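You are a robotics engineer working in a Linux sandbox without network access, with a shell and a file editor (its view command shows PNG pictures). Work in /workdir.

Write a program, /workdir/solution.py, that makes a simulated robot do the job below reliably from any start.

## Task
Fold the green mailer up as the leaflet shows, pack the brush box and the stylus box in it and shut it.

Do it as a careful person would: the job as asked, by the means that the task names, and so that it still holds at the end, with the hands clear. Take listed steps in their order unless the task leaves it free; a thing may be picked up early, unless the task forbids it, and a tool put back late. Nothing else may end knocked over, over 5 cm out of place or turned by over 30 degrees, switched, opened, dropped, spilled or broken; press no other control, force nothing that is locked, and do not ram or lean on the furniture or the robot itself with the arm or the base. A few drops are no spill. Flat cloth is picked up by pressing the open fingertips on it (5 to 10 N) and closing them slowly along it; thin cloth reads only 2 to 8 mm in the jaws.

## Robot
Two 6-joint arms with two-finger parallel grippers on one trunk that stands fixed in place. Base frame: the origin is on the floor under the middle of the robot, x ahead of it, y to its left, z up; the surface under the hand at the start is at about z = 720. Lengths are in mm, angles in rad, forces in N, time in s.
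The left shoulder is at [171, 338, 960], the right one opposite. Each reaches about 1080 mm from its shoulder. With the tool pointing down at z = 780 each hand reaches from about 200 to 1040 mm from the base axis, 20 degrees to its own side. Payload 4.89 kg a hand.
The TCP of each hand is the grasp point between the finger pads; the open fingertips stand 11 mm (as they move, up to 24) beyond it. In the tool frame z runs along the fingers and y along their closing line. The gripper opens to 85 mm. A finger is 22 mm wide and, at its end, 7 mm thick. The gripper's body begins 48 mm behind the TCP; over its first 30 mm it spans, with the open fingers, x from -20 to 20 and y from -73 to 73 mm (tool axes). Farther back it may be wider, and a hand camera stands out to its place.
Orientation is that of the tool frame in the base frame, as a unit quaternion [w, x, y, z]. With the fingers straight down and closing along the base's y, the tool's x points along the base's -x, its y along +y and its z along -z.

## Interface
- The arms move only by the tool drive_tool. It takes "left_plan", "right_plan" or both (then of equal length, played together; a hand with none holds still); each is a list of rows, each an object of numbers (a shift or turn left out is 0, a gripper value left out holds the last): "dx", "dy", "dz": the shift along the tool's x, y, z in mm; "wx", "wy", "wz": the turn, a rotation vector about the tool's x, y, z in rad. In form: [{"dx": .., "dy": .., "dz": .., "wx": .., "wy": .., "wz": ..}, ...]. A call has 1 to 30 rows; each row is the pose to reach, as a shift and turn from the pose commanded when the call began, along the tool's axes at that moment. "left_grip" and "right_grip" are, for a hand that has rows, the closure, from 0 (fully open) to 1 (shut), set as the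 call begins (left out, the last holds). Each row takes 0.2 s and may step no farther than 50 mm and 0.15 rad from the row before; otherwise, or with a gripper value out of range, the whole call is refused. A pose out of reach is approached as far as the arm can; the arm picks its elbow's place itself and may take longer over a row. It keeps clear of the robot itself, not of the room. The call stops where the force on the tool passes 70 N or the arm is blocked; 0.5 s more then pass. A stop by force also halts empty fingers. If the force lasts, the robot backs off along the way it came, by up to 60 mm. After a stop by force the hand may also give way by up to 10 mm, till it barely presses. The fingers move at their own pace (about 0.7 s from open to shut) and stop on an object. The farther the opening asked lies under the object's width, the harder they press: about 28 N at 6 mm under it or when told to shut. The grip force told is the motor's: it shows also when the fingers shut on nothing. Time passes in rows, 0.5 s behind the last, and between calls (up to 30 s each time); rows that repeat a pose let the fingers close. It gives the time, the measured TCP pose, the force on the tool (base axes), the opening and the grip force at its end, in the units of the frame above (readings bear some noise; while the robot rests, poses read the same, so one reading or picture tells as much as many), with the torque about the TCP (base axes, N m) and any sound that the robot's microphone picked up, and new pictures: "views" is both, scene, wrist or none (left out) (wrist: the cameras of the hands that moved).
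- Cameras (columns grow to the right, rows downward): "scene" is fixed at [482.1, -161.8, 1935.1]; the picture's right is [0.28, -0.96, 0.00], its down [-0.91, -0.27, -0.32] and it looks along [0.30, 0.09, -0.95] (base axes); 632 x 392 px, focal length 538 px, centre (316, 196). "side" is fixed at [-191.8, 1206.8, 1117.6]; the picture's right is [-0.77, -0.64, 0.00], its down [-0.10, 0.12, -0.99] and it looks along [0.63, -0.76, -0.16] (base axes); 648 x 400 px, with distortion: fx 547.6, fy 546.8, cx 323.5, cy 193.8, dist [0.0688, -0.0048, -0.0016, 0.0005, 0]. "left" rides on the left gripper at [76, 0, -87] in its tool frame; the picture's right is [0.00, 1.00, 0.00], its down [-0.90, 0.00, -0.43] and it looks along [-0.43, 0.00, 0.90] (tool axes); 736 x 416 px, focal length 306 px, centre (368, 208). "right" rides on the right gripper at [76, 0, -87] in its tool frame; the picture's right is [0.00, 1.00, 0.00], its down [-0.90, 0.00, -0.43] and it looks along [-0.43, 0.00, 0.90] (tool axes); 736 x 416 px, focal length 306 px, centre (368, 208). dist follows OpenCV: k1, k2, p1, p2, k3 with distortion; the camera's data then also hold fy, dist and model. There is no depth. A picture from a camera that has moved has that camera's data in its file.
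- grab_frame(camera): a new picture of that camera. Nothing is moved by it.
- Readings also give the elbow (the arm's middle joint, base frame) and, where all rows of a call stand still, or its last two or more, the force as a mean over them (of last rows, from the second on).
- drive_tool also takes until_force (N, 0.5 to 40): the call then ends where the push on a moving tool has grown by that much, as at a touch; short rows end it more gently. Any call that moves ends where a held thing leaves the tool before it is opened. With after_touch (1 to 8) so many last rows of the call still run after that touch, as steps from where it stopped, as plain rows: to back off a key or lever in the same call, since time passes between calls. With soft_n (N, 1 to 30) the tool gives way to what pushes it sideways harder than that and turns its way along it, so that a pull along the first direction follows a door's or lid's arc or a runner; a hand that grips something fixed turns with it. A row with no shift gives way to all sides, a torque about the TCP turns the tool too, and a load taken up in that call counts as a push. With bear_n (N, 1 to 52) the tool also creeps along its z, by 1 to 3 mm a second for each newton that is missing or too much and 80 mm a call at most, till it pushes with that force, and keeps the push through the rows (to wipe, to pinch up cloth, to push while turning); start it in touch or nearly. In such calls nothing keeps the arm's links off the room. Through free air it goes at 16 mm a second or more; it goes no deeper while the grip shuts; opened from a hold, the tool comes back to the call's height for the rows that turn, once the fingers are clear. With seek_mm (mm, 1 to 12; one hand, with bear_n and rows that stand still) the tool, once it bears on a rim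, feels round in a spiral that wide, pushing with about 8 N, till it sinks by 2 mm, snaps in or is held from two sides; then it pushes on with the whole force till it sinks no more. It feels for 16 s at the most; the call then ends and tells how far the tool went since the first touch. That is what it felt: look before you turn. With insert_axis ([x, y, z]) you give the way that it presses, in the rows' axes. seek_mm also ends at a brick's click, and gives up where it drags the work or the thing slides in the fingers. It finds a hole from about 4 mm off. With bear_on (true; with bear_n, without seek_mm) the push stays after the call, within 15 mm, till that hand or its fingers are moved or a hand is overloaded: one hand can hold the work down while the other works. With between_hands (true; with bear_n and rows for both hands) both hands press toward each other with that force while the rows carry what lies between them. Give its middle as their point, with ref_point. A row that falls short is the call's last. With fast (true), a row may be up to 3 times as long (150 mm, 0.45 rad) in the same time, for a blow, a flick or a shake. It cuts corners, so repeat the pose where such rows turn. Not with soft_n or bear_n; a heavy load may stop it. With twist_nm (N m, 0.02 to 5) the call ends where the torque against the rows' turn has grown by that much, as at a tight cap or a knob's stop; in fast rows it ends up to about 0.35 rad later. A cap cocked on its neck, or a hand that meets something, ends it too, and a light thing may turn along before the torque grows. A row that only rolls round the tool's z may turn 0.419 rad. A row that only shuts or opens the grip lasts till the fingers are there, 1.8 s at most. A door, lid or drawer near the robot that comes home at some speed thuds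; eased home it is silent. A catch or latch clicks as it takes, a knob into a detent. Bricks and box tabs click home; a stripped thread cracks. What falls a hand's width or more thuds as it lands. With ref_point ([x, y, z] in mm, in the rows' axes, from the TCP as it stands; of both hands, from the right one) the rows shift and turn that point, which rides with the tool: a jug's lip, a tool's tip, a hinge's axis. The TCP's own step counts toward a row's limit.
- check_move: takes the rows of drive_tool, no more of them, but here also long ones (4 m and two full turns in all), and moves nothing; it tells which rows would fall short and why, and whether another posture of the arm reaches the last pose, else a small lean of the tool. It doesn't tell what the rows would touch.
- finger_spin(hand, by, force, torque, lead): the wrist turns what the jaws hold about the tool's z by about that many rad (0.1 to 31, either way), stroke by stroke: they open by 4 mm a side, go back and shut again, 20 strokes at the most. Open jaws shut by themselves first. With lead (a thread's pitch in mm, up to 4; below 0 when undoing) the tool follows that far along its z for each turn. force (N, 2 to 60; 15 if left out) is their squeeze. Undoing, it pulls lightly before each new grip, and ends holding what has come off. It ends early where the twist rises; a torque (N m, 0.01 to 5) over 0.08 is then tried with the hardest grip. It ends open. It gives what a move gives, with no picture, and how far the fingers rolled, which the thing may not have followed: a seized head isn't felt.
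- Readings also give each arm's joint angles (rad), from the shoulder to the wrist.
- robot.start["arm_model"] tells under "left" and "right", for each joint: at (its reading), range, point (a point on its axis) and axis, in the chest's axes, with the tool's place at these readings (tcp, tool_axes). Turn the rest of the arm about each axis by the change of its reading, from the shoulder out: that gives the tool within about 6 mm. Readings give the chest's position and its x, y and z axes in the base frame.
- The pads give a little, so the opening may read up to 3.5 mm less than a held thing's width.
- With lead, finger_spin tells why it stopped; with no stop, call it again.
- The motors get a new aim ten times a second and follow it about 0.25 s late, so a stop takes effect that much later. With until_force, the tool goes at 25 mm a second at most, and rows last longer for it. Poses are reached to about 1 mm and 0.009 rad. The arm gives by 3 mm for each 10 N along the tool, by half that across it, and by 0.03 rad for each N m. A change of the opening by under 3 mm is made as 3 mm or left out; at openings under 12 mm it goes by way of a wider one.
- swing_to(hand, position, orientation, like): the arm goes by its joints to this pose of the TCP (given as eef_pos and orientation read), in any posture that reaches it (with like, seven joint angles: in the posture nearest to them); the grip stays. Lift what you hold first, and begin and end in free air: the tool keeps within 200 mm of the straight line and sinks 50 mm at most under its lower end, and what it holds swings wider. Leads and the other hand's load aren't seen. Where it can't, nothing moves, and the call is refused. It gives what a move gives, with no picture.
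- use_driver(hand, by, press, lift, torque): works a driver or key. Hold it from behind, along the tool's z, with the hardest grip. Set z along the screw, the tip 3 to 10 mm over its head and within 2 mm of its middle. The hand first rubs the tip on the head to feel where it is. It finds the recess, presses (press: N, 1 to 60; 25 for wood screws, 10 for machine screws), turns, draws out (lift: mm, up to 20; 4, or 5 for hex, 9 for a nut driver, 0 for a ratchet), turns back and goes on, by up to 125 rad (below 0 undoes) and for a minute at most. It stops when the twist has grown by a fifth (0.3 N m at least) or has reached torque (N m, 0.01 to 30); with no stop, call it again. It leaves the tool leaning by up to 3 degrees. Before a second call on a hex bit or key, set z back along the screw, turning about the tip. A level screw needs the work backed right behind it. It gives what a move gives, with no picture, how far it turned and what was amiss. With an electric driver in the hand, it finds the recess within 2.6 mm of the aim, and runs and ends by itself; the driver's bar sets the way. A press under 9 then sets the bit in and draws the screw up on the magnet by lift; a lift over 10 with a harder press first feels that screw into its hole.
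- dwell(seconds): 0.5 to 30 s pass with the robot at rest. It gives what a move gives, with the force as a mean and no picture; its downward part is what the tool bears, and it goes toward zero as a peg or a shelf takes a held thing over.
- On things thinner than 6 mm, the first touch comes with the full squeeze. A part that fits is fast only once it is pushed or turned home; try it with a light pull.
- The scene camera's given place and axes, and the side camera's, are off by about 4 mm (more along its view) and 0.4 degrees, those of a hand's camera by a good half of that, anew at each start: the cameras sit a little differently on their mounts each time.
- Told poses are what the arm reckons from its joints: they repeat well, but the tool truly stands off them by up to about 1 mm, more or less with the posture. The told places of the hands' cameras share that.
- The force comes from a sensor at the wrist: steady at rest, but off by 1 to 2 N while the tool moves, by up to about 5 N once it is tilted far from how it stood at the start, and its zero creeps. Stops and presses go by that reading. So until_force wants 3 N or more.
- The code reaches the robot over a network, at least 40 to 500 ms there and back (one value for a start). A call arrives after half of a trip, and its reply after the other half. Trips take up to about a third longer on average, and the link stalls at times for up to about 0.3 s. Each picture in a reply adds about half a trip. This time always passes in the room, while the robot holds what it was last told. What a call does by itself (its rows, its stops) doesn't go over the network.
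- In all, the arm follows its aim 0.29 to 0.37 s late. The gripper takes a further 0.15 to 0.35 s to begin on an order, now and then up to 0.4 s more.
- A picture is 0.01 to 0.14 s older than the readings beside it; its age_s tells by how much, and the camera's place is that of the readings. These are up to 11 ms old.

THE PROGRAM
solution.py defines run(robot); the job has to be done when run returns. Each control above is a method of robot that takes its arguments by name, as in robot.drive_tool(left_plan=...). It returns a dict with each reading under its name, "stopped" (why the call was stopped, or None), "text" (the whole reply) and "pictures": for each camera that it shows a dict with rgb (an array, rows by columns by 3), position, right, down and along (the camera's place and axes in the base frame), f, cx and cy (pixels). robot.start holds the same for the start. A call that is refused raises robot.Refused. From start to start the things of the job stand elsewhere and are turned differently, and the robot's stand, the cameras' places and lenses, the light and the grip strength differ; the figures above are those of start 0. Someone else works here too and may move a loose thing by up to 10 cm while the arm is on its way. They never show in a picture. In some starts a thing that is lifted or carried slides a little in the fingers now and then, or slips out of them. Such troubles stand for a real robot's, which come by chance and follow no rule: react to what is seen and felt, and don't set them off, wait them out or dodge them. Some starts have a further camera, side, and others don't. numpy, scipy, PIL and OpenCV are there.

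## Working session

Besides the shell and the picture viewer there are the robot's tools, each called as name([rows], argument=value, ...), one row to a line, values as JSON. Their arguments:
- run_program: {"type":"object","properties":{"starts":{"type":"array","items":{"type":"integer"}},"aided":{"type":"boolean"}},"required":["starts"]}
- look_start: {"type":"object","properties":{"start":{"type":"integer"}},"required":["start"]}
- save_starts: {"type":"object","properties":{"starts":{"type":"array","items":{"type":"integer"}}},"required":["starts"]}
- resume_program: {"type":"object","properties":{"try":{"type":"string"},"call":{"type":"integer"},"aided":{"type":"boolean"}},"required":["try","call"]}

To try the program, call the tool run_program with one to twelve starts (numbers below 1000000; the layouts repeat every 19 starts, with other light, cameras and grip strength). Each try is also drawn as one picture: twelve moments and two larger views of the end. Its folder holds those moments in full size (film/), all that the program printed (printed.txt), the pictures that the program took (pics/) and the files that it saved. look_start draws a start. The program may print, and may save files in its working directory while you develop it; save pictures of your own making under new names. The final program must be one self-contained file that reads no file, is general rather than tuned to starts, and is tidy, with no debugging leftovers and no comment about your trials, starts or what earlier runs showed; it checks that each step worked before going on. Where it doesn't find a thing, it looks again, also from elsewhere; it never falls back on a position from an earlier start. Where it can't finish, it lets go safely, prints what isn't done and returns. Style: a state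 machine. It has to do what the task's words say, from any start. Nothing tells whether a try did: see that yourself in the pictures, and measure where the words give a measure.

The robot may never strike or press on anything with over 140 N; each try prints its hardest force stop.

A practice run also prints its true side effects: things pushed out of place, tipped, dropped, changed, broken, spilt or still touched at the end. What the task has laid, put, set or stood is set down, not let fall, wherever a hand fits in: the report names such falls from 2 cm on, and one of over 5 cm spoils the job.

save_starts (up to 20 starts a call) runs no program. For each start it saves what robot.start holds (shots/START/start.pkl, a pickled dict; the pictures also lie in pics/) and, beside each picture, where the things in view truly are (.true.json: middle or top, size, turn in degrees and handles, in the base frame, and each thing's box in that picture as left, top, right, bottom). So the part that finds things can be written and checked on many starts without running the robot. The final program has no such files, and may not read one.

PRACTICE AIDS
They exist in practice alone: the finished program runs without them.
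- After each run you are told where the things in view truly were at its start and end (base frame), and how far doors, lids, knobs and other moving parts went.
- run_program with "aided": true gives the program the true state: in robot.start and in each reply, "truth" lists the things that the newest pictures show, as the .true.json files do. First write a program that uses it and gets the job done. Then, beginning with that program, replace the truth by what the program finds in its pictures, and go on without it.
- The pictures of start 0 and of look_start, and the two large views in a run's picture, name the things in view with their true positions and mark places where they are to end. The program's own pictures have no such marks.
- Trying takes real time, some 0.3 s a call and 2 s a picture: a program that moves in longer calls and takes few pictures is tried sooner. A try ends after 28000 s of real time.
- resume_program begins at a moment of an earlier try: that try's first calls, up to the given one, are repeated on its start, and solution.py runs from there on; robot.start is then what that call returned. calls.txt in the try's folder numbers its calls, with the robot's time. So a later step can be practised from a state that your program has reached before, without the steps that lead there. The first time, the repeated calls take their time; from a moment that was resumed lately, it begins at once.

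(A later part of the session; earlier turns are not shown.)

```bash
cd /workdir/dev && cat machine.py pack.py
```

```text
# ---------------------------------------------------------------- the state machine

State = namedtuple("State", "name done act tries needs", defaults=(3, None))


def build_states(job):
    """The states in their order. Each acts till its check holds; needs names an earlier state whose check must still hold."""
    def known(fact):
        return lambda: fact in job.facts

    def over(panel, degrees):
        return lambda: job.angle(panel) > degrees

    states = [
        State("find the mailer", known("found"), job.find_mailer, 4),
        State("find the boxes", lambda: len(job.items) == 2, job.find_items, 4),
        State("clear the way", lambda: not job.obstacles(), job.clear_the_way, 6, "find the boxes"),
        State("place the blank", job.in_place, job.place_blank, 9),
        State("calibrate the cameras", known("calibrated"), job.calibrate, 3, "place the blank"),
        State("lift the lid", over("lid", 8), job.lift_lid, 4),
        State("lift the back wall", over("back", 40), job.lift_back, 3, "lift the lid"),
        State("lift the front wall", over("front", 20), job.lift_front, 7),
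        State("fold the front wall", over("front", 76), job.fold_front, 3, "lift the front wall"),
        State("fold the back wall", over("back", 79), job.fold_back),
    ]
    for side in ("right", "left"):
        for wall in ("back", "front"):
            ear = "%s %s ear" % (side, wall)
            states.append(State("fold the " + ear, over(ear, 70), partial(job.fold_ear, side, wall)))
    states += [State("straighten the back wall", over("back", 82), job.straighten_back),
               State("clear the wings of the side flaps", partial(job.lid_under, 93), partial(job.lean_lid, 22))]
    for side in HANDS:
        lift, roll = "lift the %s side" % side, "roll the %s side" % side
        states += [State(lift, over(side + " outer", 33), partial(job.lift_side, side), 4, "straighten the back wall"),
                   State(roll, partial(job.rolled, side), partial(job.roll_side, side), 3, lift),
                   State("seat the %s side" % side, known(side), partial(job.seat_side, side), 4, roll)]
    return states + [
        State("lean the lid back", partial(job.lid_under, 70), partial(job.lean_lid, 62)),
        State("pack the brush box", known(BRUSH), partial(job.pack, BRUSH), 5),
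        State("make room", lambda: job.room > 6, job.make_room, 4),
        State("pack the stylus box", known(STYLUS), partial(job.pack, STYLUS), 5),
        State("fold the wings", job.wings_in, job.fold_wings, 4),
        State("fold the tuck", over("tuck", 48), job.fold_tuck, 4, "fold the wings"),
        State("shut the lid", known("shut"), job.shut_lid, 4, "fold the tuck"),
    ]


def recover(job):
    for _ in range(2):
        try:
            return job.recover()
        except (Trouble, job.robot.Refused) as trouble:
            print("while letting go:", trouble)


def run(robot):
    job = Job(robot)
    states = build_states(job)
    names = [state.name for state in states]
    index, attempts = 0, Counter()
    while index < len(states):
        state = states[index]
        if state.done():
            index += 1
        elif state.needs and not states[names.index(state.needs)].done():
            index = names.index(state.needs)
        elif attempts[state.name] == state.tries:
            recover(job)
            print("not done:", "; ".join(names[index:]))
            return
        else:
            attempts[state.name] += 1
            try:
                state.act(attempts[state.name] - 1)
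            except (Trouble, robot.Refused) as trouble:
                print("%s: %s" % (state.name, trouble))
                recover(job)
    print("the mailer is folded, packed and shut")


# ---------------------------------------------------------------- packing

PARKING = {BRUSH: ((670, -400), (650, -480), (770, -450)), STYLUS: ((635, 330), (635, 410), (720, 360))}
GRIP_DEPTH = 13.0


def item_pose(item, y, lean, height):
    """The tool pose that has an item in the mailer, its lowest edge at that height over the floor."""
    axes = stance(0 if item.across else -90, lean, -90)
    middle = (0, y, CARD + height + (item.size[2] * abs(axes[2, 2]) + item.size[1] * abs(axes[1, 2])) / 2)
    return tip_at(middle + axes[:, 2] * (GRIP_DEPTH - item.size[2] / 2), axes, item.size[item.across])


class Job(Folding):
    """All the steps."""

    def grasp_pose(self, item):
        """The fingers on two sides of an item, with the camera toward the robot."""
        hand, (x, y, yaw), width = item.hand, self.items[item], item.size[item.across]
        shoulder = bearing(self.arms[hand].points[0] - (x, y, 0))
        camera = wrap(2 * (yaw + 90 * (1 - item.across) - shoulder)) / 2 + shoulder
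        height = self.level.get(hand, TABLE) + item.size[2] - GRIP_DEPTH

        def build(lean, toward):
            axes = stance(camera, lean, toward)
            return standing(x, y, height - min(sag(axes, width), 3.0), axes, width)
        return self.within_reach(hand, build, camera if abs(wrap(camera - shoulder)) < 55 else None)

    def holds_item(self, item):
        return self.last[item.hand + "_grip_force"] > 6 and self.gap(item.hand) > item.size[item.across] - 6

    def find_again(self, item):
        self.items.pop(item, None)
        for attempt in range(4):
            self.find_items(attempt, [item])
            if item in self.items:
                return
        raise Trouble("the %s is nowhere to be seen" % item.name)

    def approach(self, item):
        """Brings the open fingers close over an item, looking at it on the way; tells whether it has stayed where it was."""
        hand = item.hand
        for distance in (105, 38):
            near = self.grasp_pose(item) @ shift(z=-distance)
            way = [near]
            if np.linalg.norm((near - self.aim[hand])[:2, 3]) > 120:
                way = [self.lifted(hand, 245), self.nearer(hand, near @ shift(z=-145)), near]
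            self.travel(**{hand: way, hand + "_grip": closure(item.size[item.across] + 20)}, rest=2, views="wrist")
            place = self.spot(self.views(hand)[0], item)
            if place is None:
                self.move(**{hand: [self.lifted(hand, 100), self.lifted(hand, 245)]})
                self.find_again(item)
                return False
            off, self.items[item] = place - self.items[item], place
            if np.linalg.norm(off[:2]) > 0.3 * distance or abs(wrap(2 * off[2])) > 25:
                return False
        return True

    def take(self, item):
        """Picks an item up from the table; gives the pose in which it was gripped."""
        hand = item.hand
        if item not in self.items:
            self.find_again(item)
        if not any(self.approach(item) for _ in range(4)):
            raise Trouble("the %s does not stay in sight" % item.name)
        t = self.grasp_pose(item)
        self.move(**{hand: t @ shift(z=-30)})
        if self.move(**{hand: t}, step=5, until_force=7):
            raise Trouble("a finger met something beside the " + item.name)
        self.move(**{hand: t, hand + "_grip": closure(item.size[item.across] - 4)}, rest=5)
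        self.carried = item
        self.carry(item, [t @ shift(z=-15), t @ shift(z=-40)], step=12)
        return t

    def carry(self, item, way, step=30.0):
        """Moves an item through free air, and makes sure that it is still in the fingers."""
        way = [self.aim[item.hand], *way]
        stopped = self.move(**{item.hand: [t for a, b in zip(way, way[1:]) for t in passage(item.hand, a, b)]}, step=step, rest=1)
        if stopped or not self.holds_item(item):
            self.carried = None
            self.items.pop(item, None)
            raise Trouble("the %s is not in the fingers" % item.name)

    def set_down(self, item, t, margin=8.0):
        """Lowers an item to a pose, or till it touches, and opens the fingers."""
        hand = item.hand
        self.move(**{hand: t}, step=5, until_force=7, rest=1)
        self.move(**{hand: self.aim[hand], hand + "_grip": closure(item.size[item.across] + margin)}, rest=5)
        self.carried = None
        self.items.pop(item, None)

    def park(self, item):
        """Moves an item to a free place near the robot."""
        spots = [s for s in PARKING[item] if "calibrated" in self.facts or not self.in_the_way(item, np.array([*s, self.items[item][2]]))]
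        t = self.take(item)
        place = np.array([*(spots or PARKING[item])[0], self.items[item][2]])
        t = shift(*(place - self.items[item])[:2]) @ t
        self.carry(item, [raised(t, 35)])
        self.set_down(item, raised(t, -1), 16.0)
        self.move(**{item.hand: t @ shift(z=-105)}, rest=2, views="wrist")
        if (seen := self.spot(self.views(item.hand)[0], item)) is None:
            raise Trouble("the %s does not lie where it was put" % item.name)
        self.items[item] = seen

    def obstacles(self):
        return [item for item, place in self.items.items() if self.in_the_way(item, place)]

    def clear_the_way(self, attempt):
        self.park(self.obstacles()[0])

    def peek(self, item):
        """Looks into the mailer, and notes whether an item is in it; gives its place there if it lies flat and free."""
        hand = item.hand
        self.go(**{hand: peek_pose(hand)}, rest=2, views="wrist")
        view = self.views(hand)[0]
        if share_inside(corrected(view, self.box), item, self.floor()) > 0.3:
            self.facts.add(item)
        place = self.spot(view, item, CARD)
        return None if place is None else (*apply(np.linalg.inv(self.floor()), (*place[:2], 0))[:2], place[2] - self.box["yaw"])

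    def pack(self, item, attempt):
        self.release()
        hand, s = item.hand, SIDES[item.hand]
        if attempt:
            self.stand_back(OTHER[hand])
            self.peek(item)
            self.leave(**{hand: []})
            if item in self.facts:
                return
        self.find_again(item)
        if self.grasp_pose(item)[2, 2] > -0.99:
            self.park(item)
        self.take(item)
        self.go(**{OTHER[hand]: look_pose(OTHER[hand])}, rest=2, views="wrist")
        self.box = self.measure(self.views(OTHER[hand]), self.box, {}, 10.0)[0]
        self.stand_back(OTHER[hand])
        t = item_pose(item, 12, 10, 6) if item is BRUSH else item_pose(item, min(self.room, 13) - 25, 0, 1)
        over = t @ shift(z=-78)
        round_lid = shift(225 * s, np.clip(tip_of(self.local(hand))[1], 0, 160)) @ over
        self.carry(item, self.floor(hand) @ np.array([shift(z=-40) @ round_lid, shift(170 * s, 0, -15) @ over, shift(150 * s) @ over, over]))
        self.carry(item, [self.floor(hand) @ t @ shift(z=-20)], step=12)
        self.set_down(item, self.floor(hand) @ t, 6.0)
        self.work(**{hand: [t @ shift(z=-25), t @ shift(z=-110)]}, step=20)
        self.peek(item)
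        self.leave(**{hand: []})
        self.look()

    def make_room(self, attempt):
        """Pushes the brush box to the back wall, so that the stylus box and the tuck fit in front of it."""
        self.stand_back("left")
        x, y, _ = self.peek(BRUSH) or (0.0, 12.0, 0.0)
        start = standing(x, max(y - 38, -29.0), CARD + 5, stance(0, -5, -90))
        self.go(right=raised(start, 120), right_grip=1)
        self.work(right=raised(start, 37))
        self.work(right=[start, standing(x, 2 + 2 * attempt, CARD + 5, stance(0, 6, -90))], step=5, until_force=10, rest=1)
        end = self.local("right")
        self.work(right=[shift(y=-4) @ end, shift(0, -8, 110) @ end], step=20)
        place = self.peek(BRUSH)
        self.room = place[1] - 18 - 52 * abs(math.sin(math.radians(place[2]))) if place else tip_of(end)[1] + 9
        self.leave(right=[])
        self.look()

    def recover(self):
        """Lets go of everything, draws both hands clear and finds the mailer again."""
        self.sync(*HANDS)
        if self.carried:
            hand = self.carried.hand
            self.set_down(self.carried, raised(self.aim[hand], TABLE - tip_of(self.aim[hand])[2]))
        self.held = None
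        pinching = {h + "_grip": closure(self.gap(h) + 25) for h in HANDS if self.gap(h) > 0.6 and self.last[h + "_grip_force"] > 6}
        self.move(**self.aim, **pinching, rest=4)
        self.move(**{h: self.nearer(h, t @ shift(z=-np.clip(TABLE + 245 - tip_of(t)[2], 0, 70))) for h, t in self.aim.items()}, step=15)
        self.move(**{h: self.lifted(h, 245) for h in HANDS})
        if "found" in self.facts:
            self.leave(left=[], right=[])
            upright = {n for n in PANELS if ("front" in n or "back" in n) and self.angle(n) > 70}
            self.look({n: (-40, 120) for n in PANELS if n in self.box and n not in self.settled | upright}, slack=10.0)
```

```bash
cd /workdir/dev && cat core.py model.py see.py
```

```text
"""Folds a card mailer from its flat blank, packs two small boxes in it and shuts it."""
import math
import re
from collections import Counter, namedtuple
from functools import partial

import cv2
import numpy as np
from scipy.optimize import least_squares
from scipy.spatial.transform import Rotation

HANDS = ("left", "right")
OTHER = {"left": "right", "right": "left"}
UP = np.array([0.0, 0.0, 1.0])
KEYS = ("dx", "dy", "dz", "wx", "wy", "wz")


def unit(v):
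    v = np.asarray(v, float)
    return v / np.linalg.norm(v)


def pose(position=(0, 0, 0), axes=None):
    t = np.eye(4)
    t[:3, 3] = position
    if axes is not None:
        t[:3, :3] = axes
    return t


def axes_of(z, x):
    z = unit(z)
    x = unit(np.asarray(x, float) - z * np.dot(x, z))
    return np.column_stack([x, np.cross(z, x), z])


def turn(axis, degrees, about=(0, 0, 0)):
    r = Rotation.from_rotvec(unit(axis) * math.radians(degrees)).as_matrix()
    about = np.asarray(about, float)
    return pose(about - r @ about, r)


def shift(x=0.0, y=0.0, z=0.0):
    return pose((x, y, z))


def apply(t, points):
    return np.asarray(points, float) @ t[:3, :3].T + t[:3, 3]


def rotvec(a, b):
    return Rotation.from_matrix(a[:3, :3].T @ b[:3, :3]).as_rotvec()


def blend(a, b, s):
    r = a[:3, :3] @ Rotation.from_rotvec(rotvec(a, b) * s).as_matrix()
    return pose(a[:3, 3] + s * (b[:3, 3] - a[:3, 3]), r)


class Trouble(Exception):
    """A step did not go as planned."""


class Rig:
    """The two arms, driven by whole poses."""

    def __init__(self, robot):
        self.robot = robot
        self.last = robot.start
        self.aim = {h: self.measured(h) for h in HANDS}
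        self.clicks = 0
        self.carried = None

    def measured(self, hand):
        w, x, y, z = self.last[hand + "_orientation"]
        return pose(self.last[hand + "_eef_pos"], Rotation.from_quat([x, y, z, w]).as_matrix())

    def force(self, hand):
        return np.array(self.last[hand + "_wrist_force"], float)

    def gap(self, hand):
        return self.last[hand + "_finger_gap"]

    def sync(self, *hands):
        for hand in hands:
            self.aim[hand] = self.measured(hand)

    def note(self, reply):
        self.last = reply
        self.clicks += any(line.startswith("heard") and "click" in line for line in reply["text"].splitlines())

    def dwell(self, seconds):
        self.note(self.robot.dwell(seconds=seconds))

    def move(self, left=None, right=None, step=40.0, swing=0.13, rest=0, views=None, **options):
        """Goes straight by each hand's poses, step mm and swing rad a row at most, and stays for rest rows.

        Tells why the robot stopped early, if it did."""
        ways = {h: [self.aim[h], *np.reshape(w, (-1, 4, 4))] for h, w in zip(HANDS, (left, right)) if w is not None}
        rows = {h: [] for h in ways}
        for k in range(1, max(map(len, ways.values()))):
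            legs = {h: (w[min(k, len(w)) - 1], w[min(k, len(w) - 1)]) for h, w in ways.items()}
            parts = max(max(np.linalg.norm((b - a)[:3, 3]) / step, np.linalg.norm(rotvec(a, b)) / swing) for a, b in legs.values())
            parts = max(1, math.ceil(parts - 1e-6))
            for hand, (a, b) in legs.items():
                rows[hand] += [blend(a, b, (i + 1) / parts) for i in range(parts)]
        rows = {h: r + r[-1:] * rest for h, r in rows.items()}
        count = max(map(len, rows.values()))
        for first in range(0, count, 30):
            call = dict(options, views=views) if views and first + 30 >= count else dict(options)
            for hand in rows:
                a = self.aim[hand]
                call[hand + "_plan"] = [dict(zip(KEYS, map(float, [*((b - a)[:3, 3] @ a[:3, :3]), *rotvec(a, b)])))
                                        for b in rows[hand][first:first + 30]]
            self.note(self.robot.drive_tool(**call))
            if stopped := self.last["stopped"]:
                wanted = dict(self.aim)
                self.sync(*HANDS)
                if "blocked" in stopped or max(np.linalg.norm(self.force(h)) for h in HANDS) > 65:
                    raise Trouble(stopped)
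                if "left the tool" in stopped and not self.carried:
                    done = first + int(re.search(r"\d+", stopped)[0]) - 1
                    wanted.update({h: r[done:] for h, r in rows.items()})
                    return self.move(**wanted, step=step, swing=swing, views=views, **options)
                return stopped
            for hand in rows:
                self.aim[hand] = rows[hand][first:first + 30][-1]
                short = np.linalg.norm((self.measured(hand) - self.aim[hand])[:3, 3])
                if short > 25 or short > 1.5 and hand + " hand out of reach" in self.last["text"]:
                    self.sync(hand)
                if short > 25:
                    raise Trouble("the %s arm fell short of its pose" % hand)
        return None


# ---------------------------------------------------------------- the mailer
# Its frame: origin under the middle of the floor, x along the long side, y toward the lid, z up.

CARD = 2.7
MID = CARD / 2
WALL_Y, WALL_H = 51.5, 58.1
EAR_X, SIDE_X, TOP_X, INNER_X, END_X = 84.8, 88.2, 146.3, 153.1, 209.8
LID_Y, TUCK_Y, END_Y, WING_X = 109.6, 209.1, 260.5, 77.0
SIDES = {"left": -1, "right": 1}


def mirrored(half):
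    return half + [(-x, y) for x, y in reversed(half)]


def build_panels():
    """name -> (parent, a point on the crease, the crease's axis, outline in the flat blank)"""
    notch = [(0, -98.6), (5.5, -100.1), (9.5, -104.1), (11, -LID_Y)]
    panels = {
        "floor": (None, None, None, mirrored([(SIDE_X, -WALL_Y), (SIDE_X, WALL_Y)])),
        "front": ("floor", (0, -WALL_Y), (-1, 0), mirrored(notch + [(86, -LID_Y), (86, -WALL_Y)])[:-1]),
        "back": ("floor", (0, WALL_Y), (1, 0), mirrored([(86, WALL_Y), (86, LID_Y)])),
        "lid": ("back", (0, LID_Y), (1, 0), mirrored([(78.4, LID_Y), (78.4, TUCK_Y)])),
        "tuck": ("lid", (0, TUCK_Y), (1, 0), mirrored([(74, TUCK_Y), (74, 240), (72.4, 248), (68, 254.5), (61.5, 259), (53.5, END_Y)])),
    }
    ear = [(EAR_X, 54.3), (129, 54.3), (133, 58.3), (133, 92), (108, 106), (EAR_X, 107.2)]
    wing = [(WING_X, 111.5), (88, 113.3), (99, 119), (110, 129.5), (120, 142.5), (127.3, 155), (127.3, 185.5), (WING_X, 203)]
    for side, s in SIDES.items():
        def flip(points, t=1):
            return [(s * x, t * y) for x, y in points]
        axis = (0, -s)
        panels.update({
            side + " front ear": ("front", (s * EAR_X, 0), axis, flip(ear, -1)),
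            side + " back ear": ("back", (s * EAR_X, 0), axis, flip(ear)),
            side + " outer": ("floor", (s * SIDE_X, 0), axis, flip([(SIDE_X, -52.8), (147.7, -52.8), (147.7, 52.8), (SIDE_X, 52.8)])),
            side + " top": (side + " outer", (s * TOP_X, 0), axis, flip([(TOP_X, -49.3), (INNER_X, -49.3), (INNER_X, 49.3), (TOP_X, 49.3)])),
            side + " inner": (side + " top", (s * INNER_X, 0), axis, flip([(INNER_X, -49.2), (END_X, -46), (END_X, 46), (INNER_X, 49.2)])),
            side + " wing": ("lid", (s * WING_X, 0), axis, flip(wing)),
        })
    return panels


PANELS = build_panels()


def panel_poses(angles):
    """Where each panel's flat outline goes at these fold angles (degrees; left out is flat)."""
    poses = {}
    for name, (parent, point, axis, _) in PANELS.items():
        poses[name] = np.eye(4) if parent is None else poses[parent] @ turn((*axis, 0), angles.get(name, 0.0), (*point, MID))
    return poses


def outline(name, z=MID):
    flat = np.array(PANELS[name][3], float)
    return np.column_stack([flat, np.full(len(flat), z)])


Item = namedtuple("Item", "name colour size across hand")
BRUSH = Item("brush box", "blue", (105.0, 36.0, 18.0), 1, "right")
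STYLUS = Item("stylus box", "red", (55.0, 42.0, 18.0), 0, "left")


# ---------------------------------------------------------------- seeing

def project(view, points):
    d = np.asarray(points, float) - view["position"]
    depth = np.maximum(d @ view["along"], 1.0)
    return np.stack([view["cx"] - 0.5 + view["f"] * (d @ view["right"]) / depth,
                     view["cy"] - 0.5 + view["f"] * (d @ view["down"]) / depth], -1)


def sample(image, pixels):
    """The image at a table of pixel places; not a number outside of it."""
    return cv2.remap(image.astype(np.float32), pixels.astype(np.float32), None, cv2.INTER_LINEAR, borderValue=(np.nan,) * 4)


def channels(rgb):
    r, g, b = np.moveaxis(cv2.GaussianBlur(rgb.astype(np.float32), (0, 0), 0.7), -1, 0)
    return r, g, b, r + g + b + 20


def greenness(rgb):
    """Two maps: about 1 on the green card and 0 on wood and cut edges; 1 on the card, -1 on wood and 0 on other things."""
    r, g, b, total = channels(rgb)
    hue = (g - r) / total
    card = (hue > 0.04) & ((g - b) / total > 0.04)
    wood = (hue < -0.035) & ((r - b) / total > 0.11)
    high = np.median(hue[card]) if card.sum() > 200 else 0.15
    low = np.median(hue[wood]) if wood.sum() > 200 else -0.12
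    level = np.clip((hue - low) / (high - low), 0, 1.1)
    level = np.where((g - b) / total < 0.015, np.minimum(level, 0.4), level)
    return level, (level > 0.6).astype(np.float32) - (wood & (level < 0.4))


def edge_samples(spacing=5.0):
    """Points along every panel's outline: panel, place, outward normal, whether the card is cut there."""
    rows = []
    for index, name in enumerate(PANELS):
        flat = np.array(PANELS[name][3], float)
        others = [np.array(p[3], np.float32) for n, p in PANELS.items() if n != name]
        sense = np.sign(cv2.contourArea(flat.astype(np.float32), True))
        for a, b in zip(flat, np.roll(flat, -1, 0)):
            length = np.linalg.norm(b - a)
            normal = sense * np.array([b[1] - a[1], a[0] - b[0]]) / length
            count = max(1, round(length / spacing))
            for s in (np.arange(count) + 0.5) / count:
                p = a + s * (b - a)
                cut = all(cv2.pointPolygonTest(o, tuple(p + 0.7 * normal), False) < 0 for o in others)
                rows.append([index, *p, *normal, cut])
    rows = np.array(rows)
    return rows[:, 0].astype(int), rows[:, 1:3], rows[:, 3:5], rows[:, 5] > 0


def panel_masks():
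    masks = []
    for name in PANELS:
        mask = np.zeros((1200, 1200), np.uint8)
        cv2.fillPoly(mask, [np.round(outline(name)[:, :2] * 2 + 600).astype(np.int32)], 1)
        masks.append(mask > 0)
    return masks


EDGE_PANEL, EDGE_POINT, EDGE_NORMAL, EDGE_CUT = edge_samples()
PANEL_MASKS = panel_masks()


def gap_to_blank(points):
    """How near the nearest of some points, in the mailer's frame, comes to the flat blank."""
    return -max(cv2.pointPolygonTest(np.float32(p[3]), (x, y), True) for p in PANELS.values() for x, y, _ in points)


def floor_pose(state):
    return shift(state["x"], state["y"], state["z"]) @ turn(UP, state["yaw"])


def placed_panels(state):
    floor = floor_pose(state)
    return np.array([floor @ t for t in panel_poses(state).values()])


def first_hit(panels, eye, points, skip=None):
    """How far before each point (mm) the line of sight first meets a panel; -inf where it meets none."""
    rays = points - eye
    length = np.linalg.norm(rays, axis=1)
    ahead = np.full(len(points), -np.inf)
    for index, (t, mask) in enumerate(zip(panels, PANEL_MASKS)):
        origin, way = (eye - t[:3, 3]) @ t[:3, :3], rays @ t[:3, :3]
        s = (MID - origin[2]) / np.where(abs(way[:, 2]) < 1e-6, 1e-6, way[:, 2])
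        cell = np.clip((origin[:2] + s[:, None] * way[:, :2]) * 2 + 600.5, 0, 1199).astype(int)
        hit = mask[cell[:, 1], cell[:, 0]] & (s > 0)
        if skip is not None:
            hit &= skip != index
        ahead = np.where(hit, np.maximum(ahead, (1 - s) * length), ahead)
    return ahead


def corrected(view, state):
    """The view with its camera's mounting error, as far as the state knows it, taken out."""
    error = np.array([state.get((view["camera"], i), 0.0) for i in range(6)])
    axes = np.column_stack([view["right"], view["down"], view["along"]])
    turned = axes @ Rotation.from_rotvec(np.radians(error[3:])).as_matrix()
    return dict(view, position=view["position"] + axes @ error[:3], **dict(zip(("right", "down", "along"), turned.T)))


def edge_places(panels, chosen, faces):
    t = panels[EDGE_PANEL[chosen]]
    return np.einsum("nij,nj->ni", t[:, :3, :3], np.column_stack([EDGE_POINT[chosen], faces])) + t[:, :3, 3]


def match_edges(view, state, reach):
    """Pairs the model's edges that should show in a view with the nearest drop of green, within reach mm."""
    view, panels = corrected(view, state), placed_panels(state)
    t, eye = panels[EDGE_PANEL], view["position"]
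    faces = np.where(np.einsum("ni,ni->n", eye - t[:, :3, 3], t[:, :3, 2]) > MID, CARD, 0.0)
    points = edge_places(panels, slice(None), faces)
    outward = np.einsum("nij,nj->ni", t[:, :3, :2], EDGE_NORMAL)
    pixels = project(view, points)
    along = project(view, points + np.cross(t[:, :3, 2], outward)) - pixels
    out = project(view, points + outward) - pixels
    normals = along[:, ::-1] * (1, -1) / (np.linalg.norm(along, axis=1, keepdims=True) + 1e-9)
    normals *= np.sign(np.einsum("ni,ni->n", normals, out))[:, None]
    scale = view["f"] / np.maximum((points - eye) @ view["along"], 1.0)
    beyond = points + (normals[:, :1] * view["right"] + normals[:, 1:] * view["down"]) * (1.5 + 2 / scale[:, None])
    rim = np.einsum("ni,ni->n", project(view, edge_places(panels, slice(None), CARD - faces)) - pixels, normals)
    shows = (first_hit(panels, eye, beyond) == -np.inf) | (EDGE_CUT & (rim > 1.6))
    shows &= first_hit(panels, eye, points - outward, EDGE_PANEL) < 2.0
    shows &= first_hit(panels, eye, beyond, EDGE_PANEL) < 3.0
    shows &= np.einsum("ni,ni->n", out, normals) > 0.12 * scale
    shows &= np.isfinite(sample(view["green"], pixels[None])[0])
    chosen = np.flatnonzero(shows)
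    if not len(chosen):
        return None
    pixels, normals, scale = pixels[chosen], normals[chosen], scale[chosen]
    limit = np.maximum(reach * scale, 2.0)
    steps = np.arange(-math.ceil(min(limit.max(), 40)) - 2, math.ceil(min(limit.max(), 40)) + 2.1, 0.5)
    profile = sample(view["green"], pixels[:, None] + steps[None, :, None] * normals[:, None])
    drop = np.nan_to_num(profile[:, :-4] - profile[:, 4:]) * (np.nan_to_num(np.fmax(profile[:, :-4], np.roll(profile, 2, 1)[:, :-4])) > 0.7)
    steps = steps[2:-2]
    best = np.argmax(drop * np.clip(1.3 - 0.6 * (steps / limit[:, None]) ** 2, 0, 1) * (abs(steps) <= limit[:, None]), 1)
    near = np.clip(best[:, None] + np.arange(-2, 3), 0, len(steps) - 1)
    weights = np.maximum(np.take_along_axis(drop, near, 1), 1e-3) ** 3
    offset = (steps[near] * weights).sum(1) / weights.sum(1)
    found = weights[:, 2] > 0.16 ** 3
    return dict(expected=chosen, chosen=chosen[found], faces=faces[chosen][found], normals=normals[found],
                pixels=(pixels + offset[:, None] * normals)[found], scale=scale[found])


def fit(views, state, free, reaches=(10, 6, 4, 2.5, 2, 2)):
    """Moves the free values (name -> how far each may be off) till the model's edges lie on those seen.

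    Returns the new state and, for each panel, how many of its edge points should show and how many agree."""
    state, names = dict(state), list(free)
    start = np.array([state.get(n, 0.0) for n in names])
    spread = np.array([free[n] for n in names], float)

    def misses(values, pairs):
        trial = {**state, **dict(zip(names, values))}
        panels = placed_panels(trial)
        return np.concatenate([np.einsum("ni,ni->n", project(corrected(v, trial), edge_places(panels, m["chosen"], m["faces"])) - m["pixels"], m["normals"])
                               for v, m in pairs] + [np.zeros(0)])

    values = start.copy()
    for reach in reaches:
        pairs = [(v, m) for v in views if (m := match_edges(v, state, reach))]
        scale = np.concatenate([m["scale"] for _, m in pairs] + [np.zeros(0)])
        miss = misses(values, pairs)
        slopes = np.column_stack([(misses(values + 0.05 * e, pairs) - miss) / 0.05 for e in np.eye(len(names))])
        change = np.zeros(len(names))
        for _ in range(4):
            weight = 0.3 / (1 + ((miss + slopes @ change) / np.maximum(0.3 * reach * scale, 0.7)) ** 2)
            change = -np.linalg.solve(slopes.T @ (slopes * weight[:, None]) + np.diag(spread ** -2),
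                                      slopes.T @ (miss * weight) + (values - start) * spread ** -2)
        values += change
        state.update(zip(names, map(float, values)))
    agree = abs(misses(values, pairs)) < np.maximum(1.5 * scale, 1.0)
    expected = np.bincount(np.concatenate([EDGE_PANEL[m["expected"]] for _, m in pairs] + [np.zeros(0, int)]), minlength=len(PANELS))
    agreed = np.bincount(np.concatenate([EDGE_PANEL[m["chosen"]] for _, m in pairs] + [np.zeros(0, int)])[agree], minlength=len(PANELS))
    return state, dict(zip(PANELS, zip(expected.tolist(), agreed.tolist())))


def agreement(tally, names=PANELS):
    return sum(tally[n][1] for n in names) / max(sum(tally[n][0] for n in names), 1)


def likeness(views, state):
    """How well a state explains the views: the green within its silhouette, and the edges found where it has them."""
    panels, total = placed_panels(state), 0.0
    for view in views:
        seen, mask = corrected(view, state), np.zeros(view["green"].shape, np.uint8)
        for t, name in zip(panels, PANELS):
            cv2.fillPoly(mask, [np.clip(project(seen, apply(t, outline(name))) * 8, -1e5, 1e5).astype(np.int32)], 1, shift=3)
        scale = view["f"] / np.linalg.norm(panels[0][:3, 3] - view["position"])
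        total += view["evidence"][mask > 0].sum() / scale ** 2 / 100
        if view["camera"] in HANDS and (pairs := match_edges(view, state, 3)):
            total += 1.5 * len(pairs["chosen"]) - 0.6 * len(pairs["expected"])
    return total


def scan(views, state, ranges):
    """The state with the likeliest angle, out of its whole range, for each of these panels."""
    for names in list(ranges) * min(len(ranges), 2):
        low, high = ranges[names]
        trials = [state] + [{**state, **dict.fromkeys(names.split("+"), float(a))} for a in np.arange(low, high + 1, 5)]
        state = max(trials, key=lambda trial: likeness(views, trial) + 4 * (trial is trials[0]))
    return state


def search_mailer(views, state, yaws):
    """The mailer's rough pose and how well it fits, by trying turns of its silhouette on a plan of the table."""
    cell, x0, y0 = 5.0, 250.0, -650.0
    x, y = np.meshgrid(np.arange(x0, 1350, cell), np.arange(y0, 650, cell))
    plane = np.stack([x, y, np.full_like(x, state["z"] + CARD)], -1)
    plans = [np.nan_to_num(sample(v["evidence"], project(corrected(v, state), plane))) for v in views]
    best = (-1.0, state)
    for yaw in yaws:
        panels, score, area = placed_panels(dict(state, yaw=yaw)), 0.0, 0.0
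        for view, plan in zip(views, plans):
            eye, shape = view["position"], np.zeros((141, 141), np.uint8)
            for t, name in zip(panels, PANELS):
                rays = apply(t, outline(name)) - eye
                shadow = eye + rays * (state["z"] + CARD - eye[2]) / np.minimum(rays[:, 2:], -30)
                cv2.fillPoly(shape, [np.round(((shadow[:, :2] - (state["x"], state["y"])) / cell + 70) * 16).astype(np.int32)], 1, shift=4)
            pattern = (2.0 * shape - cv2.dilate(shape, np.ones((9, 9), np.uint8))).astype(np.float32)
            score = score + cv2.filter2D(plan, -1, pattern, borderType=cv2.BORDER_CONSTANT)
            area = max(area, abs(pattern).sum())
        row, column = np.unravel_index(score.argmax(), score.shape)
        if score[row, column] / area > best[0]:
            best = (float(score[row, column] / area), dict(state, x=x0 + cell * column, y=y0 + cell * row, yaw=float(yaw)))
    return best


def item_mask(rgb, colour):
    r, g, b, total = channels(rgb)
    if colour == "blue":
        core = ((b - r) / total > 0.03) & ((b - g) / total > 0.025)
        return (cv2.dilate(core.astype(np.uint8), np.ones((3, 3), np.uint8)) > 0) & ((b - r) / total > -0.1) & ((b - g) / total > -0.03)
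    return ((r - 2 * g + b) / total > 0.085) & ((r - g) / total > 0.14)


def item_blobs(view, item, base):
    """Outlines of the item's colour, without and with the glare and the print that adjoin it."""
    r, g, b, total = channels(view["rgb"])
    colour = item_mask(view["rgb"], item.colour) & ~view["hidden"]
    pale = (total > 300) & (r > g - 0.03 * total) & ((r - b < 0.085 * total) | (r - 2 * g + b > 0.035 * total))
    distance = cv2.distanceTransform((~colour).astype(np.uint8), cv2.DIST_L2, 3) * (view["position"][2] - base) / view["f"]
    for mask in (colour, colour | pale & (distance < 0.35 * item.size[0]) & ~view["hidden"]):
        mask = cv2.morphologyEx(mask.astype(np.uint8), cv2.MORPH_CLOSE, np.ones((5, 5), np.uint8))
        for contour in cv2.findContours(mask, cv2.RETR_EXTERNAL, cv2.CHAIN_APPROX_NONE)[0]:
            if len(contour) >= 25 and colour[cv2.fillPoly(np.zeros_like(mask), [contour], 1) > 0].mean() > 0.15:
                yield contour


def item_outline(view, size, place, base):
    corners = np.array([(x, y, z) for x in (-0.5, 0.5) for y in (-0.5, 0.5) for z in (0, 1)]) * size
    return cv2.convexHull(project(view, apply(shift(*place[:2], base) @ turn(UP, place[2]), corners)).astype(np.float32))


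def find_item(view, item, base):
    """Where a small box of that colour and size lies flat at that height, as x, y and turn; None if none shows."""
    blind = cv2.dilate(np.pad(view["hidden"][2:-2, 2:-2], 2, constant_values=True).astype(np.uint8), np.ones((5, 5), np.uint8)) > 0
    best = (0.75, None)
    for contour in item_blobs(view, item, base):
        pixels = contour[:, 0].astype(float)
        rays = view["along"] + ((pixels + 0.5 - (view["cx"], view["cy"])) / view["f"]) @ (view["right"], view["down"])
        if rays[:, 2].max() > -0.25:
            continue
        plan = (view["position"] + rays * (base + 0.7 * item.size[2] - view["position"][2]) / rays[:, 2:])[:, :2]
        middle, (a, b), angle = cv2.minAreaRect(plan.astype(np.float32))
        rim = pixels[~blind[contour[:, 0, 1], contour[:, 0, 0]]]
        if not (0.5 < a * b / (item.size[0] * item.size[1]) < 2.2 and on_table(middle) and len(rim) > 0.6 * len(pixels)):
            continue
        rim = rim[::1 + len(rim) // 60]

        def misses(place):
            shape = item_outline(view, item.size, place, base)
            return [cv2.pointPolygonTest(shape, tuple(p), True) - 0.5 for p in rim]
        blob = cv2.convexHull(contour).astype(np.float32)
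        for start in (angle, angle + 90):
            place = least_squares(misses, (*middle, start + 360), loss="soft_l1", diff_step=3e-4, max_nfev=25).x
            shape = item_outline(view, item.size, place, base)
            shared = cv2.intersectConvexConvex(shape, blob)[0]
            match = shared / (cv2.contourArea(shape) + cv2.contourArea(blob) - shared) + 1.5 / math.sqrt(cv2.contourArea(shape))
            if match > best[0]:
                best = (match, place)
    return best[1]


def share_inside(view, item, floor):
    """How much of an item's top shows through the mailer's opening."""
    rim = apply(floor, [(x, y, WALL_H) for x, y in mirrored([(EAR_X, -WALL_Y), (EAR_X, WALL_Y)])])
    opening = cv2.fillConvexPoly(np.zeros(view["hidden"].shape, np.uint8), project(view, rim).astype(np.int32), 1) > 0
    scale = view["f"] / ((apply(floor, (0, 0, item.size[2])) - view["position"]) @ view["along"])
    return (item_mask(view["rgb"], item.colour) & opening).sum() / scale ** 2 / (item.size[0] * item.size[1])


def lid_gape(view, floor):
    """The angle by which a nearly shut lid stands open, from where its green ends in a view from behind."""
    x, z = np.meshgrid(np.arange(-50, 51, 5.0), np.arange(WALL_H - 6, WALL_H + 45, 0.5))
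    green = sample(view["green"], project(view, apply(floor, np.stack([x, np.full_like(x, 3.5 - WALL_Y), z], -1))))
    shown = np.isfinite(green).all(0)
    if shown.sum() < 4:
        raise Trouble("the lid's edge is hidden")
    top = z[::-1, 0][np.argmax(np.median(green[::-1, shown], 1) > 0.55)]
    return math.degrees(math.asin((top - WALL_H) / (TUCK_Y - LID_Y)))


def on_table(place):
    return 400 < place[0] < 1200 and abs(place[1]) < 580
```

```bash
cd /workdir/dev && cat arm.py hand.py paths.py
```

```text
# ---------------------------------------------------------------- the arms

def tip_length(gap):
    """How far the fingertips stand beyond the TCP."""
    return 24.2 - 0.92 * (57.15 - math.sqrt(57.15 ** 2 - (gap / 2 - 5) ** 2))


def gripper_parts(gap):
    """The gripper as the corners of convex parts, in the tool frame."""
    tip, pad = tip_length(gap), gap / 2
    knuckle = (63 + 10 * gap / 85, -66 - 24 * gap / 85)

    def block(x, corners, x0=0.0):
        return np.array([(x0 + s * x, y, z) for s in (-1, 1) for y, z in corners], float)

    def drum(radius, near, far):
        return np.array([(radius * math.cos(a), radius * math.sin(a), z) for a in np.arange(16) * math.pi / 8 for z in (near, far)])

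    finger = [block(11, [(pad, tip), (pad + 6.5, tip), (pad + 6.5, tip - 38), (pad, tip - 38)]),
              block(8.5, [(pad + 6, tip - 7.5), (pad + 12.5, tip - 7.5), (pad + 13, tip - 40), (pad + 6, tip - 40)]),
              block(13.5, [(pad + 1, tip - 38), (pad + 14, tip - 38), (pad + 30, tip - 53), (pad + 25, tip - 62), (pad + 1, tip - 52)]),
              block(7, [(pad + 18, tip - 50), (pad + 30, tip - 50), knuckle, (40, -95), (25, -80)]),
              block(20, [(pad + 2, tip - 44), (pad + 14, tip - 48), (20, -90), (6, -85)])]
    return finger + [p * (1, -1, 1) for p in finger] + [
        block(16, [(-28, -49), (28, -49), (43, -85), (38, -106), (-38, -106), (-43, -85)]),
        drum(38, -103, -200), drum(52, -195, -295),
        block(12, [(-18, -84), (18, -84), (18, -124), (-18, -124)], -47),
        block(19, [(-16, -85), (16, -85), (16, -118), (-16, -118)], 82),
        block(17, [(-8, -103), (8, -103), (8, -128), (-8, -128)], 52)]


class Arm:
    """One arm's kinematics."""

    def __init__(self, model, chest):
        self.at, self.range = np.array(model["at"]), np.array(model["range"])
        self.joints = [i for i, axis in enumerate(model["axis"]) if any(axis)]
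        self.axes, self.points = np.array(model["axis"]), np.array(model["point"]) + chest
        self.tool = pose(np.array(model["tcp"]) + chest, np.array(model["tool_axes"]).T)

    def forward(self, q):
        t, axes, points = np.eye(4), [], []
        for i in self.joints:
            axes.append(t[:3, :3] @ self.axes[i])
            points.append(apply(t, self.points[i]))
            t = t @ turn(self.axes[i], math.degrees(q[i] - self.at[i]), self.points[i])
        return t @ self.tool, np.array(axes), np.array(points)

    def reaches(self, goal):
        """Whether the tool can stand at a pose, rolled as it may be, with the elbow still bent."""
        q = self.at.copy()
        for _ in range(40):
            t, axes, points = self.forward(q)
            miss = np.r_[(goal - t)[:3, 3] / 300, (goal - t)[:3, 2]]
            if np.linalg.norm(miss) < 2e-3:
                return q[3] > 0.3
            slopes = np.vstack([np.cross(axes, t[:3, 3] - points).T / 300, np.cross(axes, t[:3, 2]).T])
            change = np.linalg.solve(slopes.T @ slopes + 1e-3 * np.eye(6), slopes.T @ miss)
            q[self.joints] += change * min(1.0, 0.4 / abs(change).max())
            q = np.clip(q, *self.range.T)
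        return False


# ---------------------------------------------------------------- hand poses

OUTWARD = {"left": 90.0, "right": -90.0}
SOFTNESS = 0.37


def heading(degrees):
    return np.array([math.cos(math.radians(degrees)), math.sin(math.radians(degrees)), 0.0])


def bearing(v):
    return math.degrees(math.atan2(v[1], v[0]))


def wrap(degrees, middle=0.0):
    return (degrees - middle + 180) % 360 - 180 + middle


def stance(camera, lean=0.0, toward=0.0):
    """Fingers down with the camera on that bearing, then the hand leaned over toward a bearing."""
    return turn(heading(toward + 90), lean)[:3, :3] @ axes_of(-UP, heading(camera))


def tip_at(point, axes, gap=0.0, spot=(0.0, 0.0)):
    """The tool pose that has a spot (tool x, y) of the fingertips' end plane at a point."""
    return pose(np.asarray(point, float) - axes @ (*spot, tip_length(gap)), axes)


def tip_of(t, gap=0.0):
    return apply(t, (0, 0, tip_length(gap)))


def sag(axes, gap=0.0):
    """How far the fingertips' lowest corner lies under their middle."""
    return 11 * abs(axes[2, 0]) + (gap / 2 + 6.5) * abs(axes[2, 1])


def standing(x, y, height, axes, gap=0.0):
    """Fingers over a place, their lowest corner at that height."""
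    return tip_at((x, y, height + sag(axes, gap)), axes, gap)


def touching(point, normal, axes):
    """Shut fingertips against a face, in front of a point of it."""
    pads, backs = gripper_parts(0)[:2]
    corners = np.vstack([p[p[:, 2] > tip_length(0) - 8] * (1, s, 1) for p in (pads, backs) for s in (-1, 1)]) - (0, 0, tip_length(0))
    return tip_at(point - normal * (corners @ axes.T @ normal).min(), axes)


def closure(gap):
    return float(np.clip(1 - gap / 85, 0, 1))


def pressed(t, newtons):
    """The command that bears straight down with that force, from a pose that just touches."""
    return raised(t, -SOFTNESS * newtons)


def raised(t, height):
    return shift(z=height) @ t


def passage(hand, a, b):
    """Poses from a to b that roll the wrist the way round that its joint allows."""
    def split(t):
        tilt = np.cross(-UP, t[:3, 2])
        tilt *= math.acos(np.clip(-t[2, 2], -1, 1)) / max(np.linalg.norm(tilt), 1e-9)
        camera = bearing(Rotation.from_rotvec(-tilt).apply(t[:3, 0]))
        return np.r_[tip_of(t), tilt, wrap(camera, OUTWARD[hand] * 1.65)]

    ends = split(a), split(b)
    way = []
    for s in np.linspace(0, 1, 2 + int(abs(ends[1][6] - ends[0][6]) // 45))[1:]:
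        v = ends[0] + s * (ends[1] - ends[0])
        way.append(tip_at(v[:3], Rotation.from_rotvec(v[3:6]).as_matrix() @ stance(v[6])))
    return way


# ---------------------------------------------------------------- fingertip paths, in the mailer's frame

BACK_X, FRONT_X = -20.0, 50.0
WING_EDGE = (-92.0, 197.8)
LID_UPRIGHT = 92.0
LEADING = (-11, 0)


def on_panel(name, angles, x, y, z=0.0):
    """Where a point of the flat blank is at these fold angles; z is 0 on the outside and CARD on the inside."""
    return apply(panel_poses(angles)[name], (x, y, z))


def sweep(first, last, step=8.0):
    return np.linspace(first, last, 2 + int(abs(last - first) // step))


def ramp(share, sideways=30.0):
    """The left hand's stance behind the lid: leaning away from it, and sideways toward its own shoulder."""
    return turn((1, 0, 0), -45 * share)[:3, :3] @ stance(90, sideways * share, 180)


def at_edge(panel, angles, point, outward, depth=0.0, lean=None):
    """Shut fingers with their tips' corner on a panel's cut edge, pressed that deep into it; upright unless leaned."""
    t = panel_poses(angles)[panel]
    lean = sum(angles.values()) if lean is None else lean
    return t @ tip_at((*point, 0.3) - depth * heading(outward), stance(outward, lean, outward), spot=LEADING)


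def lid_edge(angle, depth):
    return at_edge("left wing", dict(lid=angle), WING_EDGE, 109, depth)


def front_edge(angle, depth):
    return at_edge("front", dict(front=angle), (FRONT_X, -LID_Y), -90, depth)


def side_edge(side):
    s = SIDES[side]
    return lambda angle, depth: at_edge(side + " inner", side_angles(side, angle, 0, 0), (s * END_X, -20), 90 - 90 * s, depth)


def lid_push(angle, y=LID_Y + 7, bend=16.0):
    """The fingertips under the lid, near its left edge."""
    return tip_at(on_panel("lid", dict(back=angle, lid=bend), -67, y), ramp(1, 45), spot=LEADING)


def lid_scoop(rest):
    """Shut fingers come in under the raised far edge of the left wing, reach under the lid and slide down to its root."""
    first, last = pose(axes=stance(109, 28, 109)), pose(axes=ramp(1, 45))
    way = []
    for angle, share, under in ((0, 0, 0), (3, 0.25, 1), (6, 0.55, 4), (9, 0.85, 9), (11, 1, 15), (12, 1, 23)):
        edge = on_panel("lid", dict(back=angle, lid=rest + 0.65 * angle), *WING_EDGE)
        if not way:
            start = (edge[2] - 12) / math.cos(math.radians(28))
        way.append(tip_at(edge, blend(first, last, share)[:3, :3], spot=LEADING) @ shift(z=start + under))
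    return [shift(*(16 * heading(109))) @ way[0]] + way + [lid_push(a, y, rest + b) for a, y, b in ((17, 165, 9), (25, 145, 11), (36, 128, 9), (50, 117, 4))]


def wall_push(name, angle):
    """The fingertips on the outside of the front or back wall, standing at that angle."""
    share = np.clip((170 - angle) / 48, 0, 1)
    if name == "back":
        return tip_at(on_panel(name, {name: angle}, BACK_X, WALL_Y + 47), ramp(share), spot=LEADING)
    return tip_at(on_panel(name, {name: angle}, FRONT_X, -WALL_Y - 47), stance(-90, 5 + 30 * share, -90), spot=LEADING)


def look_pose(hand):
    """High on the hand's own side, with the whole mailer in the camera's view."""
    outward = -90 + 64 * SIDES[hand]
    return tip_at(150 * heading(outward) + 290 * UP, stance(outward, 13, outward))


def rest_pose(hand):
    """Out of the other arm's way."""
    return shift(x=130 * SIDES[hand]) @ look_pose(hand)


def peek_pose(hand):
    """The camera over the open mailer."""
    return tip_at((-25 * SIDES[hand], -12, 200), stance(90 - 90 * SIDES[hand]))


def rear_pose():
    """The left camera behind the mailer, looking over its lid."""
    return tip_at((0, 75, 165), stance(90, 28, 90))


def slanted(s, outward, backward):
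    """The camera toward the front, the hand leaning out to its side and then toward the back."""
    return turn((1, 0, 0), -backward)[:3, :3] @ stance(-90, outward, 90 - 90 * s)


def ear_push(side, wall, angles, angle):
    """The fingertips low on the outside of an ear that stands at that angle."""
    s, w, name = SIDES[side], (1 if wall == "back" else -1), "%s %s ear" % (side, wall)
    panel = panel_poses({**angles, name: angle})[name]
    if wall == "back":
        axes, height = slanted(s, np.interp(angle, (-25, 15, 40, 90, 158), (33, 45, 45, 38, 16)), np.interp(angle, (0, 50, 90, 158), (2, -10, -26, -32))), 15
    else:
        axes, height = slanted(s, 15, np.interp(angle, (60, 130), (-10, 0))), 26
    t = touching(apply(panel, (s * (EAR_X + np.interp(angle, (30, 80), (41, 34))), w * (WALL_Y + height), 0)), -panel[:3, 2], axes)
    return raised(t, max(0.0, 6 - tip_of(t)[2] + sag(axes)))


def side_angles(side, outer, top, inner):
    return {side + " outer": outer, side + " top": top, side + " inner": inner}


ROLL_Y = -10.0
ROLL = ((47, 0, 45, 76), (70, 0, 45, 76), (90, 5, 45, 76), (90, 25, 45, 85), (90, 48, 43, 85), (90, 75, 33, 70),
        (90, 95, 22, 59), (90, 120, 10, 48), (90, 143, 2, 35), (90, 162, 0, 23), (90, 174, 0, 14), (90, 180, 0, 9.5))


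def roll_over(side, outer, bend, lean, gap):
    """The inner finger on a side flap's inner wall, turned over by that bend; the outer finger backs the outer wall.

    At the end the fingers rise with the inner wall, whose tab has to ride up over the floor."""
    s, top, reach = SIDES[side], min(bend, 90), np.interp(bend, (120, 162, 180), (42, 48, 44))
    panel = panel_poses(side_angles(side, outer, top, bend - top))[side + " inner"]
    axes = slanted(s, lean, -5)
    corners = np.array([(0, -np.sign(s * axes[0, 1]) * (gap / 2 + y), z) for y, z in ((0, 0), (6.5, 0), (12.5, -7.5))]) @ axes.T
    nearest = corners[np.argmax(corners @ panel[:3, 2] + (1e-3, 0, 0))]
    return tip_at(apply(panel, (s * (INNER_X + reach), ROLL_Y, 0)) - nearest, axes, gap)


def roll_way(side, bent):
    """The poses that lead to a side flap, and the poses and openings that roll it. A bent flap is stood up by the outer finger."""
    s, stages = SIDES[side], ROLL[4:] if bent else ROLL
    way, gaps = [roll_over(side, *stage) for stage in stages], [stage[3] for stage in stages]
    if not bent:
        return [shift(35 * s) @ way[0], way[0]], way, gaps
    slack = [s * tip_of(t, gap)[0] + gap / 2 * abs(t[0, 1]) - SIDE_X - 2 for t, gap in zip(way, gaps)]
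    way = [shift(-s * max(0.0, x)) @ t for t, x in zip(way, slack)]
    beside = shift(40 * s, 0, -9) @ way[0]
    return [beside @ shift(z=-60), beside], way, gaps


def wall_top(side):
    """Shut fingers upright on the top of a side wall."""
    return tip_at((SIDES[side] * 84, -8, 63), slanted(SIDES[side], 0, -12))


def lid_prop(back, lid):
    """The fingertips on the inside of the lid, to lean it back."""
    panel = panel_poses(dict(back=back, lid=lid))["lid"]
    axes = slanted(1, 18, np.interp(back + lid, (35, 105), (0, -42)))
    return touching(apply(panel, (20, LID_Y + 78, CARD)), panel[:3, 2], axes)


def wing_grip(side, back, lid, wing):
    """The fingers on both faces of a wing, pointing along the lid toward its root, but never leaning far back."""
    s = SIDES[side]
    panel = panel_poses({"back": back, "lid": lid, side + " wing": wing})[side + " wing"]
    t = panel @ tip_at((s * (WING_X + 26), LID_Y + 66, MID), axes_of((0, -1, 0), (s, 0, 0)))
    return turn((1, 0, 0), max(0.0, LID_UPRIGHT - 6 - back - lid), tip_of(t)) @ t


def tuck_end(back, lid, tuck, depth=0.0):
    """The side of the shut fingers on the tuck's end edge, pressed that deep toward the lid's hinge."""
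    axes = slanted(1, 15, np.interp(back + lid + tuck, (132, 172, 212, 242), (34, 30, 15, -5)))
    edge = on_panel("tuck", dict(back=back, lid=lid, tuck=tuck), 0, END_Y)
    return tip_at(edge - depth * axes[:, 0], axes, spot=LEADING) @ shift(z=14)


STRADDLE = 28.0


def straddle(back, lid, tuck):
    """The front finger on the outside of the tuck, the other over the lid, the hand leaning to the front."""
    point = on_panel("tuck", dict(back=back, lid=lid, tuck=tuck), 0, TUCK_Y + 27)
    return tip_at(point, stance(0, back + lid - 118 + 0.15 * (122 - tuck), -90), STRADDLE, (0, STRADDLE / 2))


def lid_press(back, lid, lean):
    """The rear one of the straddling fingers on the lid."""
    point = on_panel("lid", dict(back=back, lid=lid), 0, TUCK_Y - 27)
    return tip_at(point, stance(0, lean, -90), STRADDLE, (0, -STRADDLE / 2))


def behind(name):
    """Where the fingers come down clear of a wall that leans outward."""
    return shift(y=105) @ wall_push(name, 55) if name == "back" else shift(y=-30) @ wall_push(name, 21)


def aside(side, t):
    """Out beside the ears and wings, where the fingers can rise freely."""
    return tip_at((SIDES[side] * 178, tip_of(t)[1], 40), slanted(SIDES[side], 15, -12))


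Hold = namedtuple("Hold", "hand pose way gap newtons pinch")


def build_holds():
    """Ways to keep the mailer in place: the touching pose, the poses that lead to it, the opening and the downward force."""
    def pressing(hand, t, newtons, gap=0.0):
        return Hold(hand, t, [raised(t, 25)], gap, newtons, False)

    floor = standing(5, 24, CARD, slanted(-1, 35, -3))
    behind_wall = tip_at((0, WALL_Y + MID - 3, 53), stance(90, 40, 90), 70, LEADING)
    ear = tip_at(on_panel("left back ear", {"back": 89, "left back ear": 90}, -EAR_X - 33, 100.5, MID), stance(-70, 31, -90))
    over_wall = tip_at((0, WALL_Y + 55, 120), stance(90, 15, 90), 70)
    holds = {
        "floor from the front": pressing("right", standing(-25, -24, CARD, stance(0, 48, -90)), 30),
        "floor from the left": Hold("left", floor, [floor @ shift(z=-90), floor @ shift(z=-20)], 0, 42, False),
        "right flap": pressing("right", tip_at((172, 0, CARD), stance(0, 15, 0), 72, (11, 0)), 35, 72),
        "back ear": Hold("left", ear, [ear @ shift(z=-70), raised(ear, 14)], 0, 28, False),
        "back wall": Hold("left", behind_wall, [over_wall, shift(0, 28, 20) @ behind_wall, shift(y=11) @ behind_wall], 70, 0, False),
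    }
    for hand, s in SIDES.items():
        wall = tip_at((33 * s, -WALL_Y, 32), stance(90 - 90 * s, 25, 90 - 90 * s))
        holds["front wall, " + hand] = Hold(hand, wall, [wall @ shift(z=-50)], 30, 8, True)
    return holds


HOLDS = build_holds()
```

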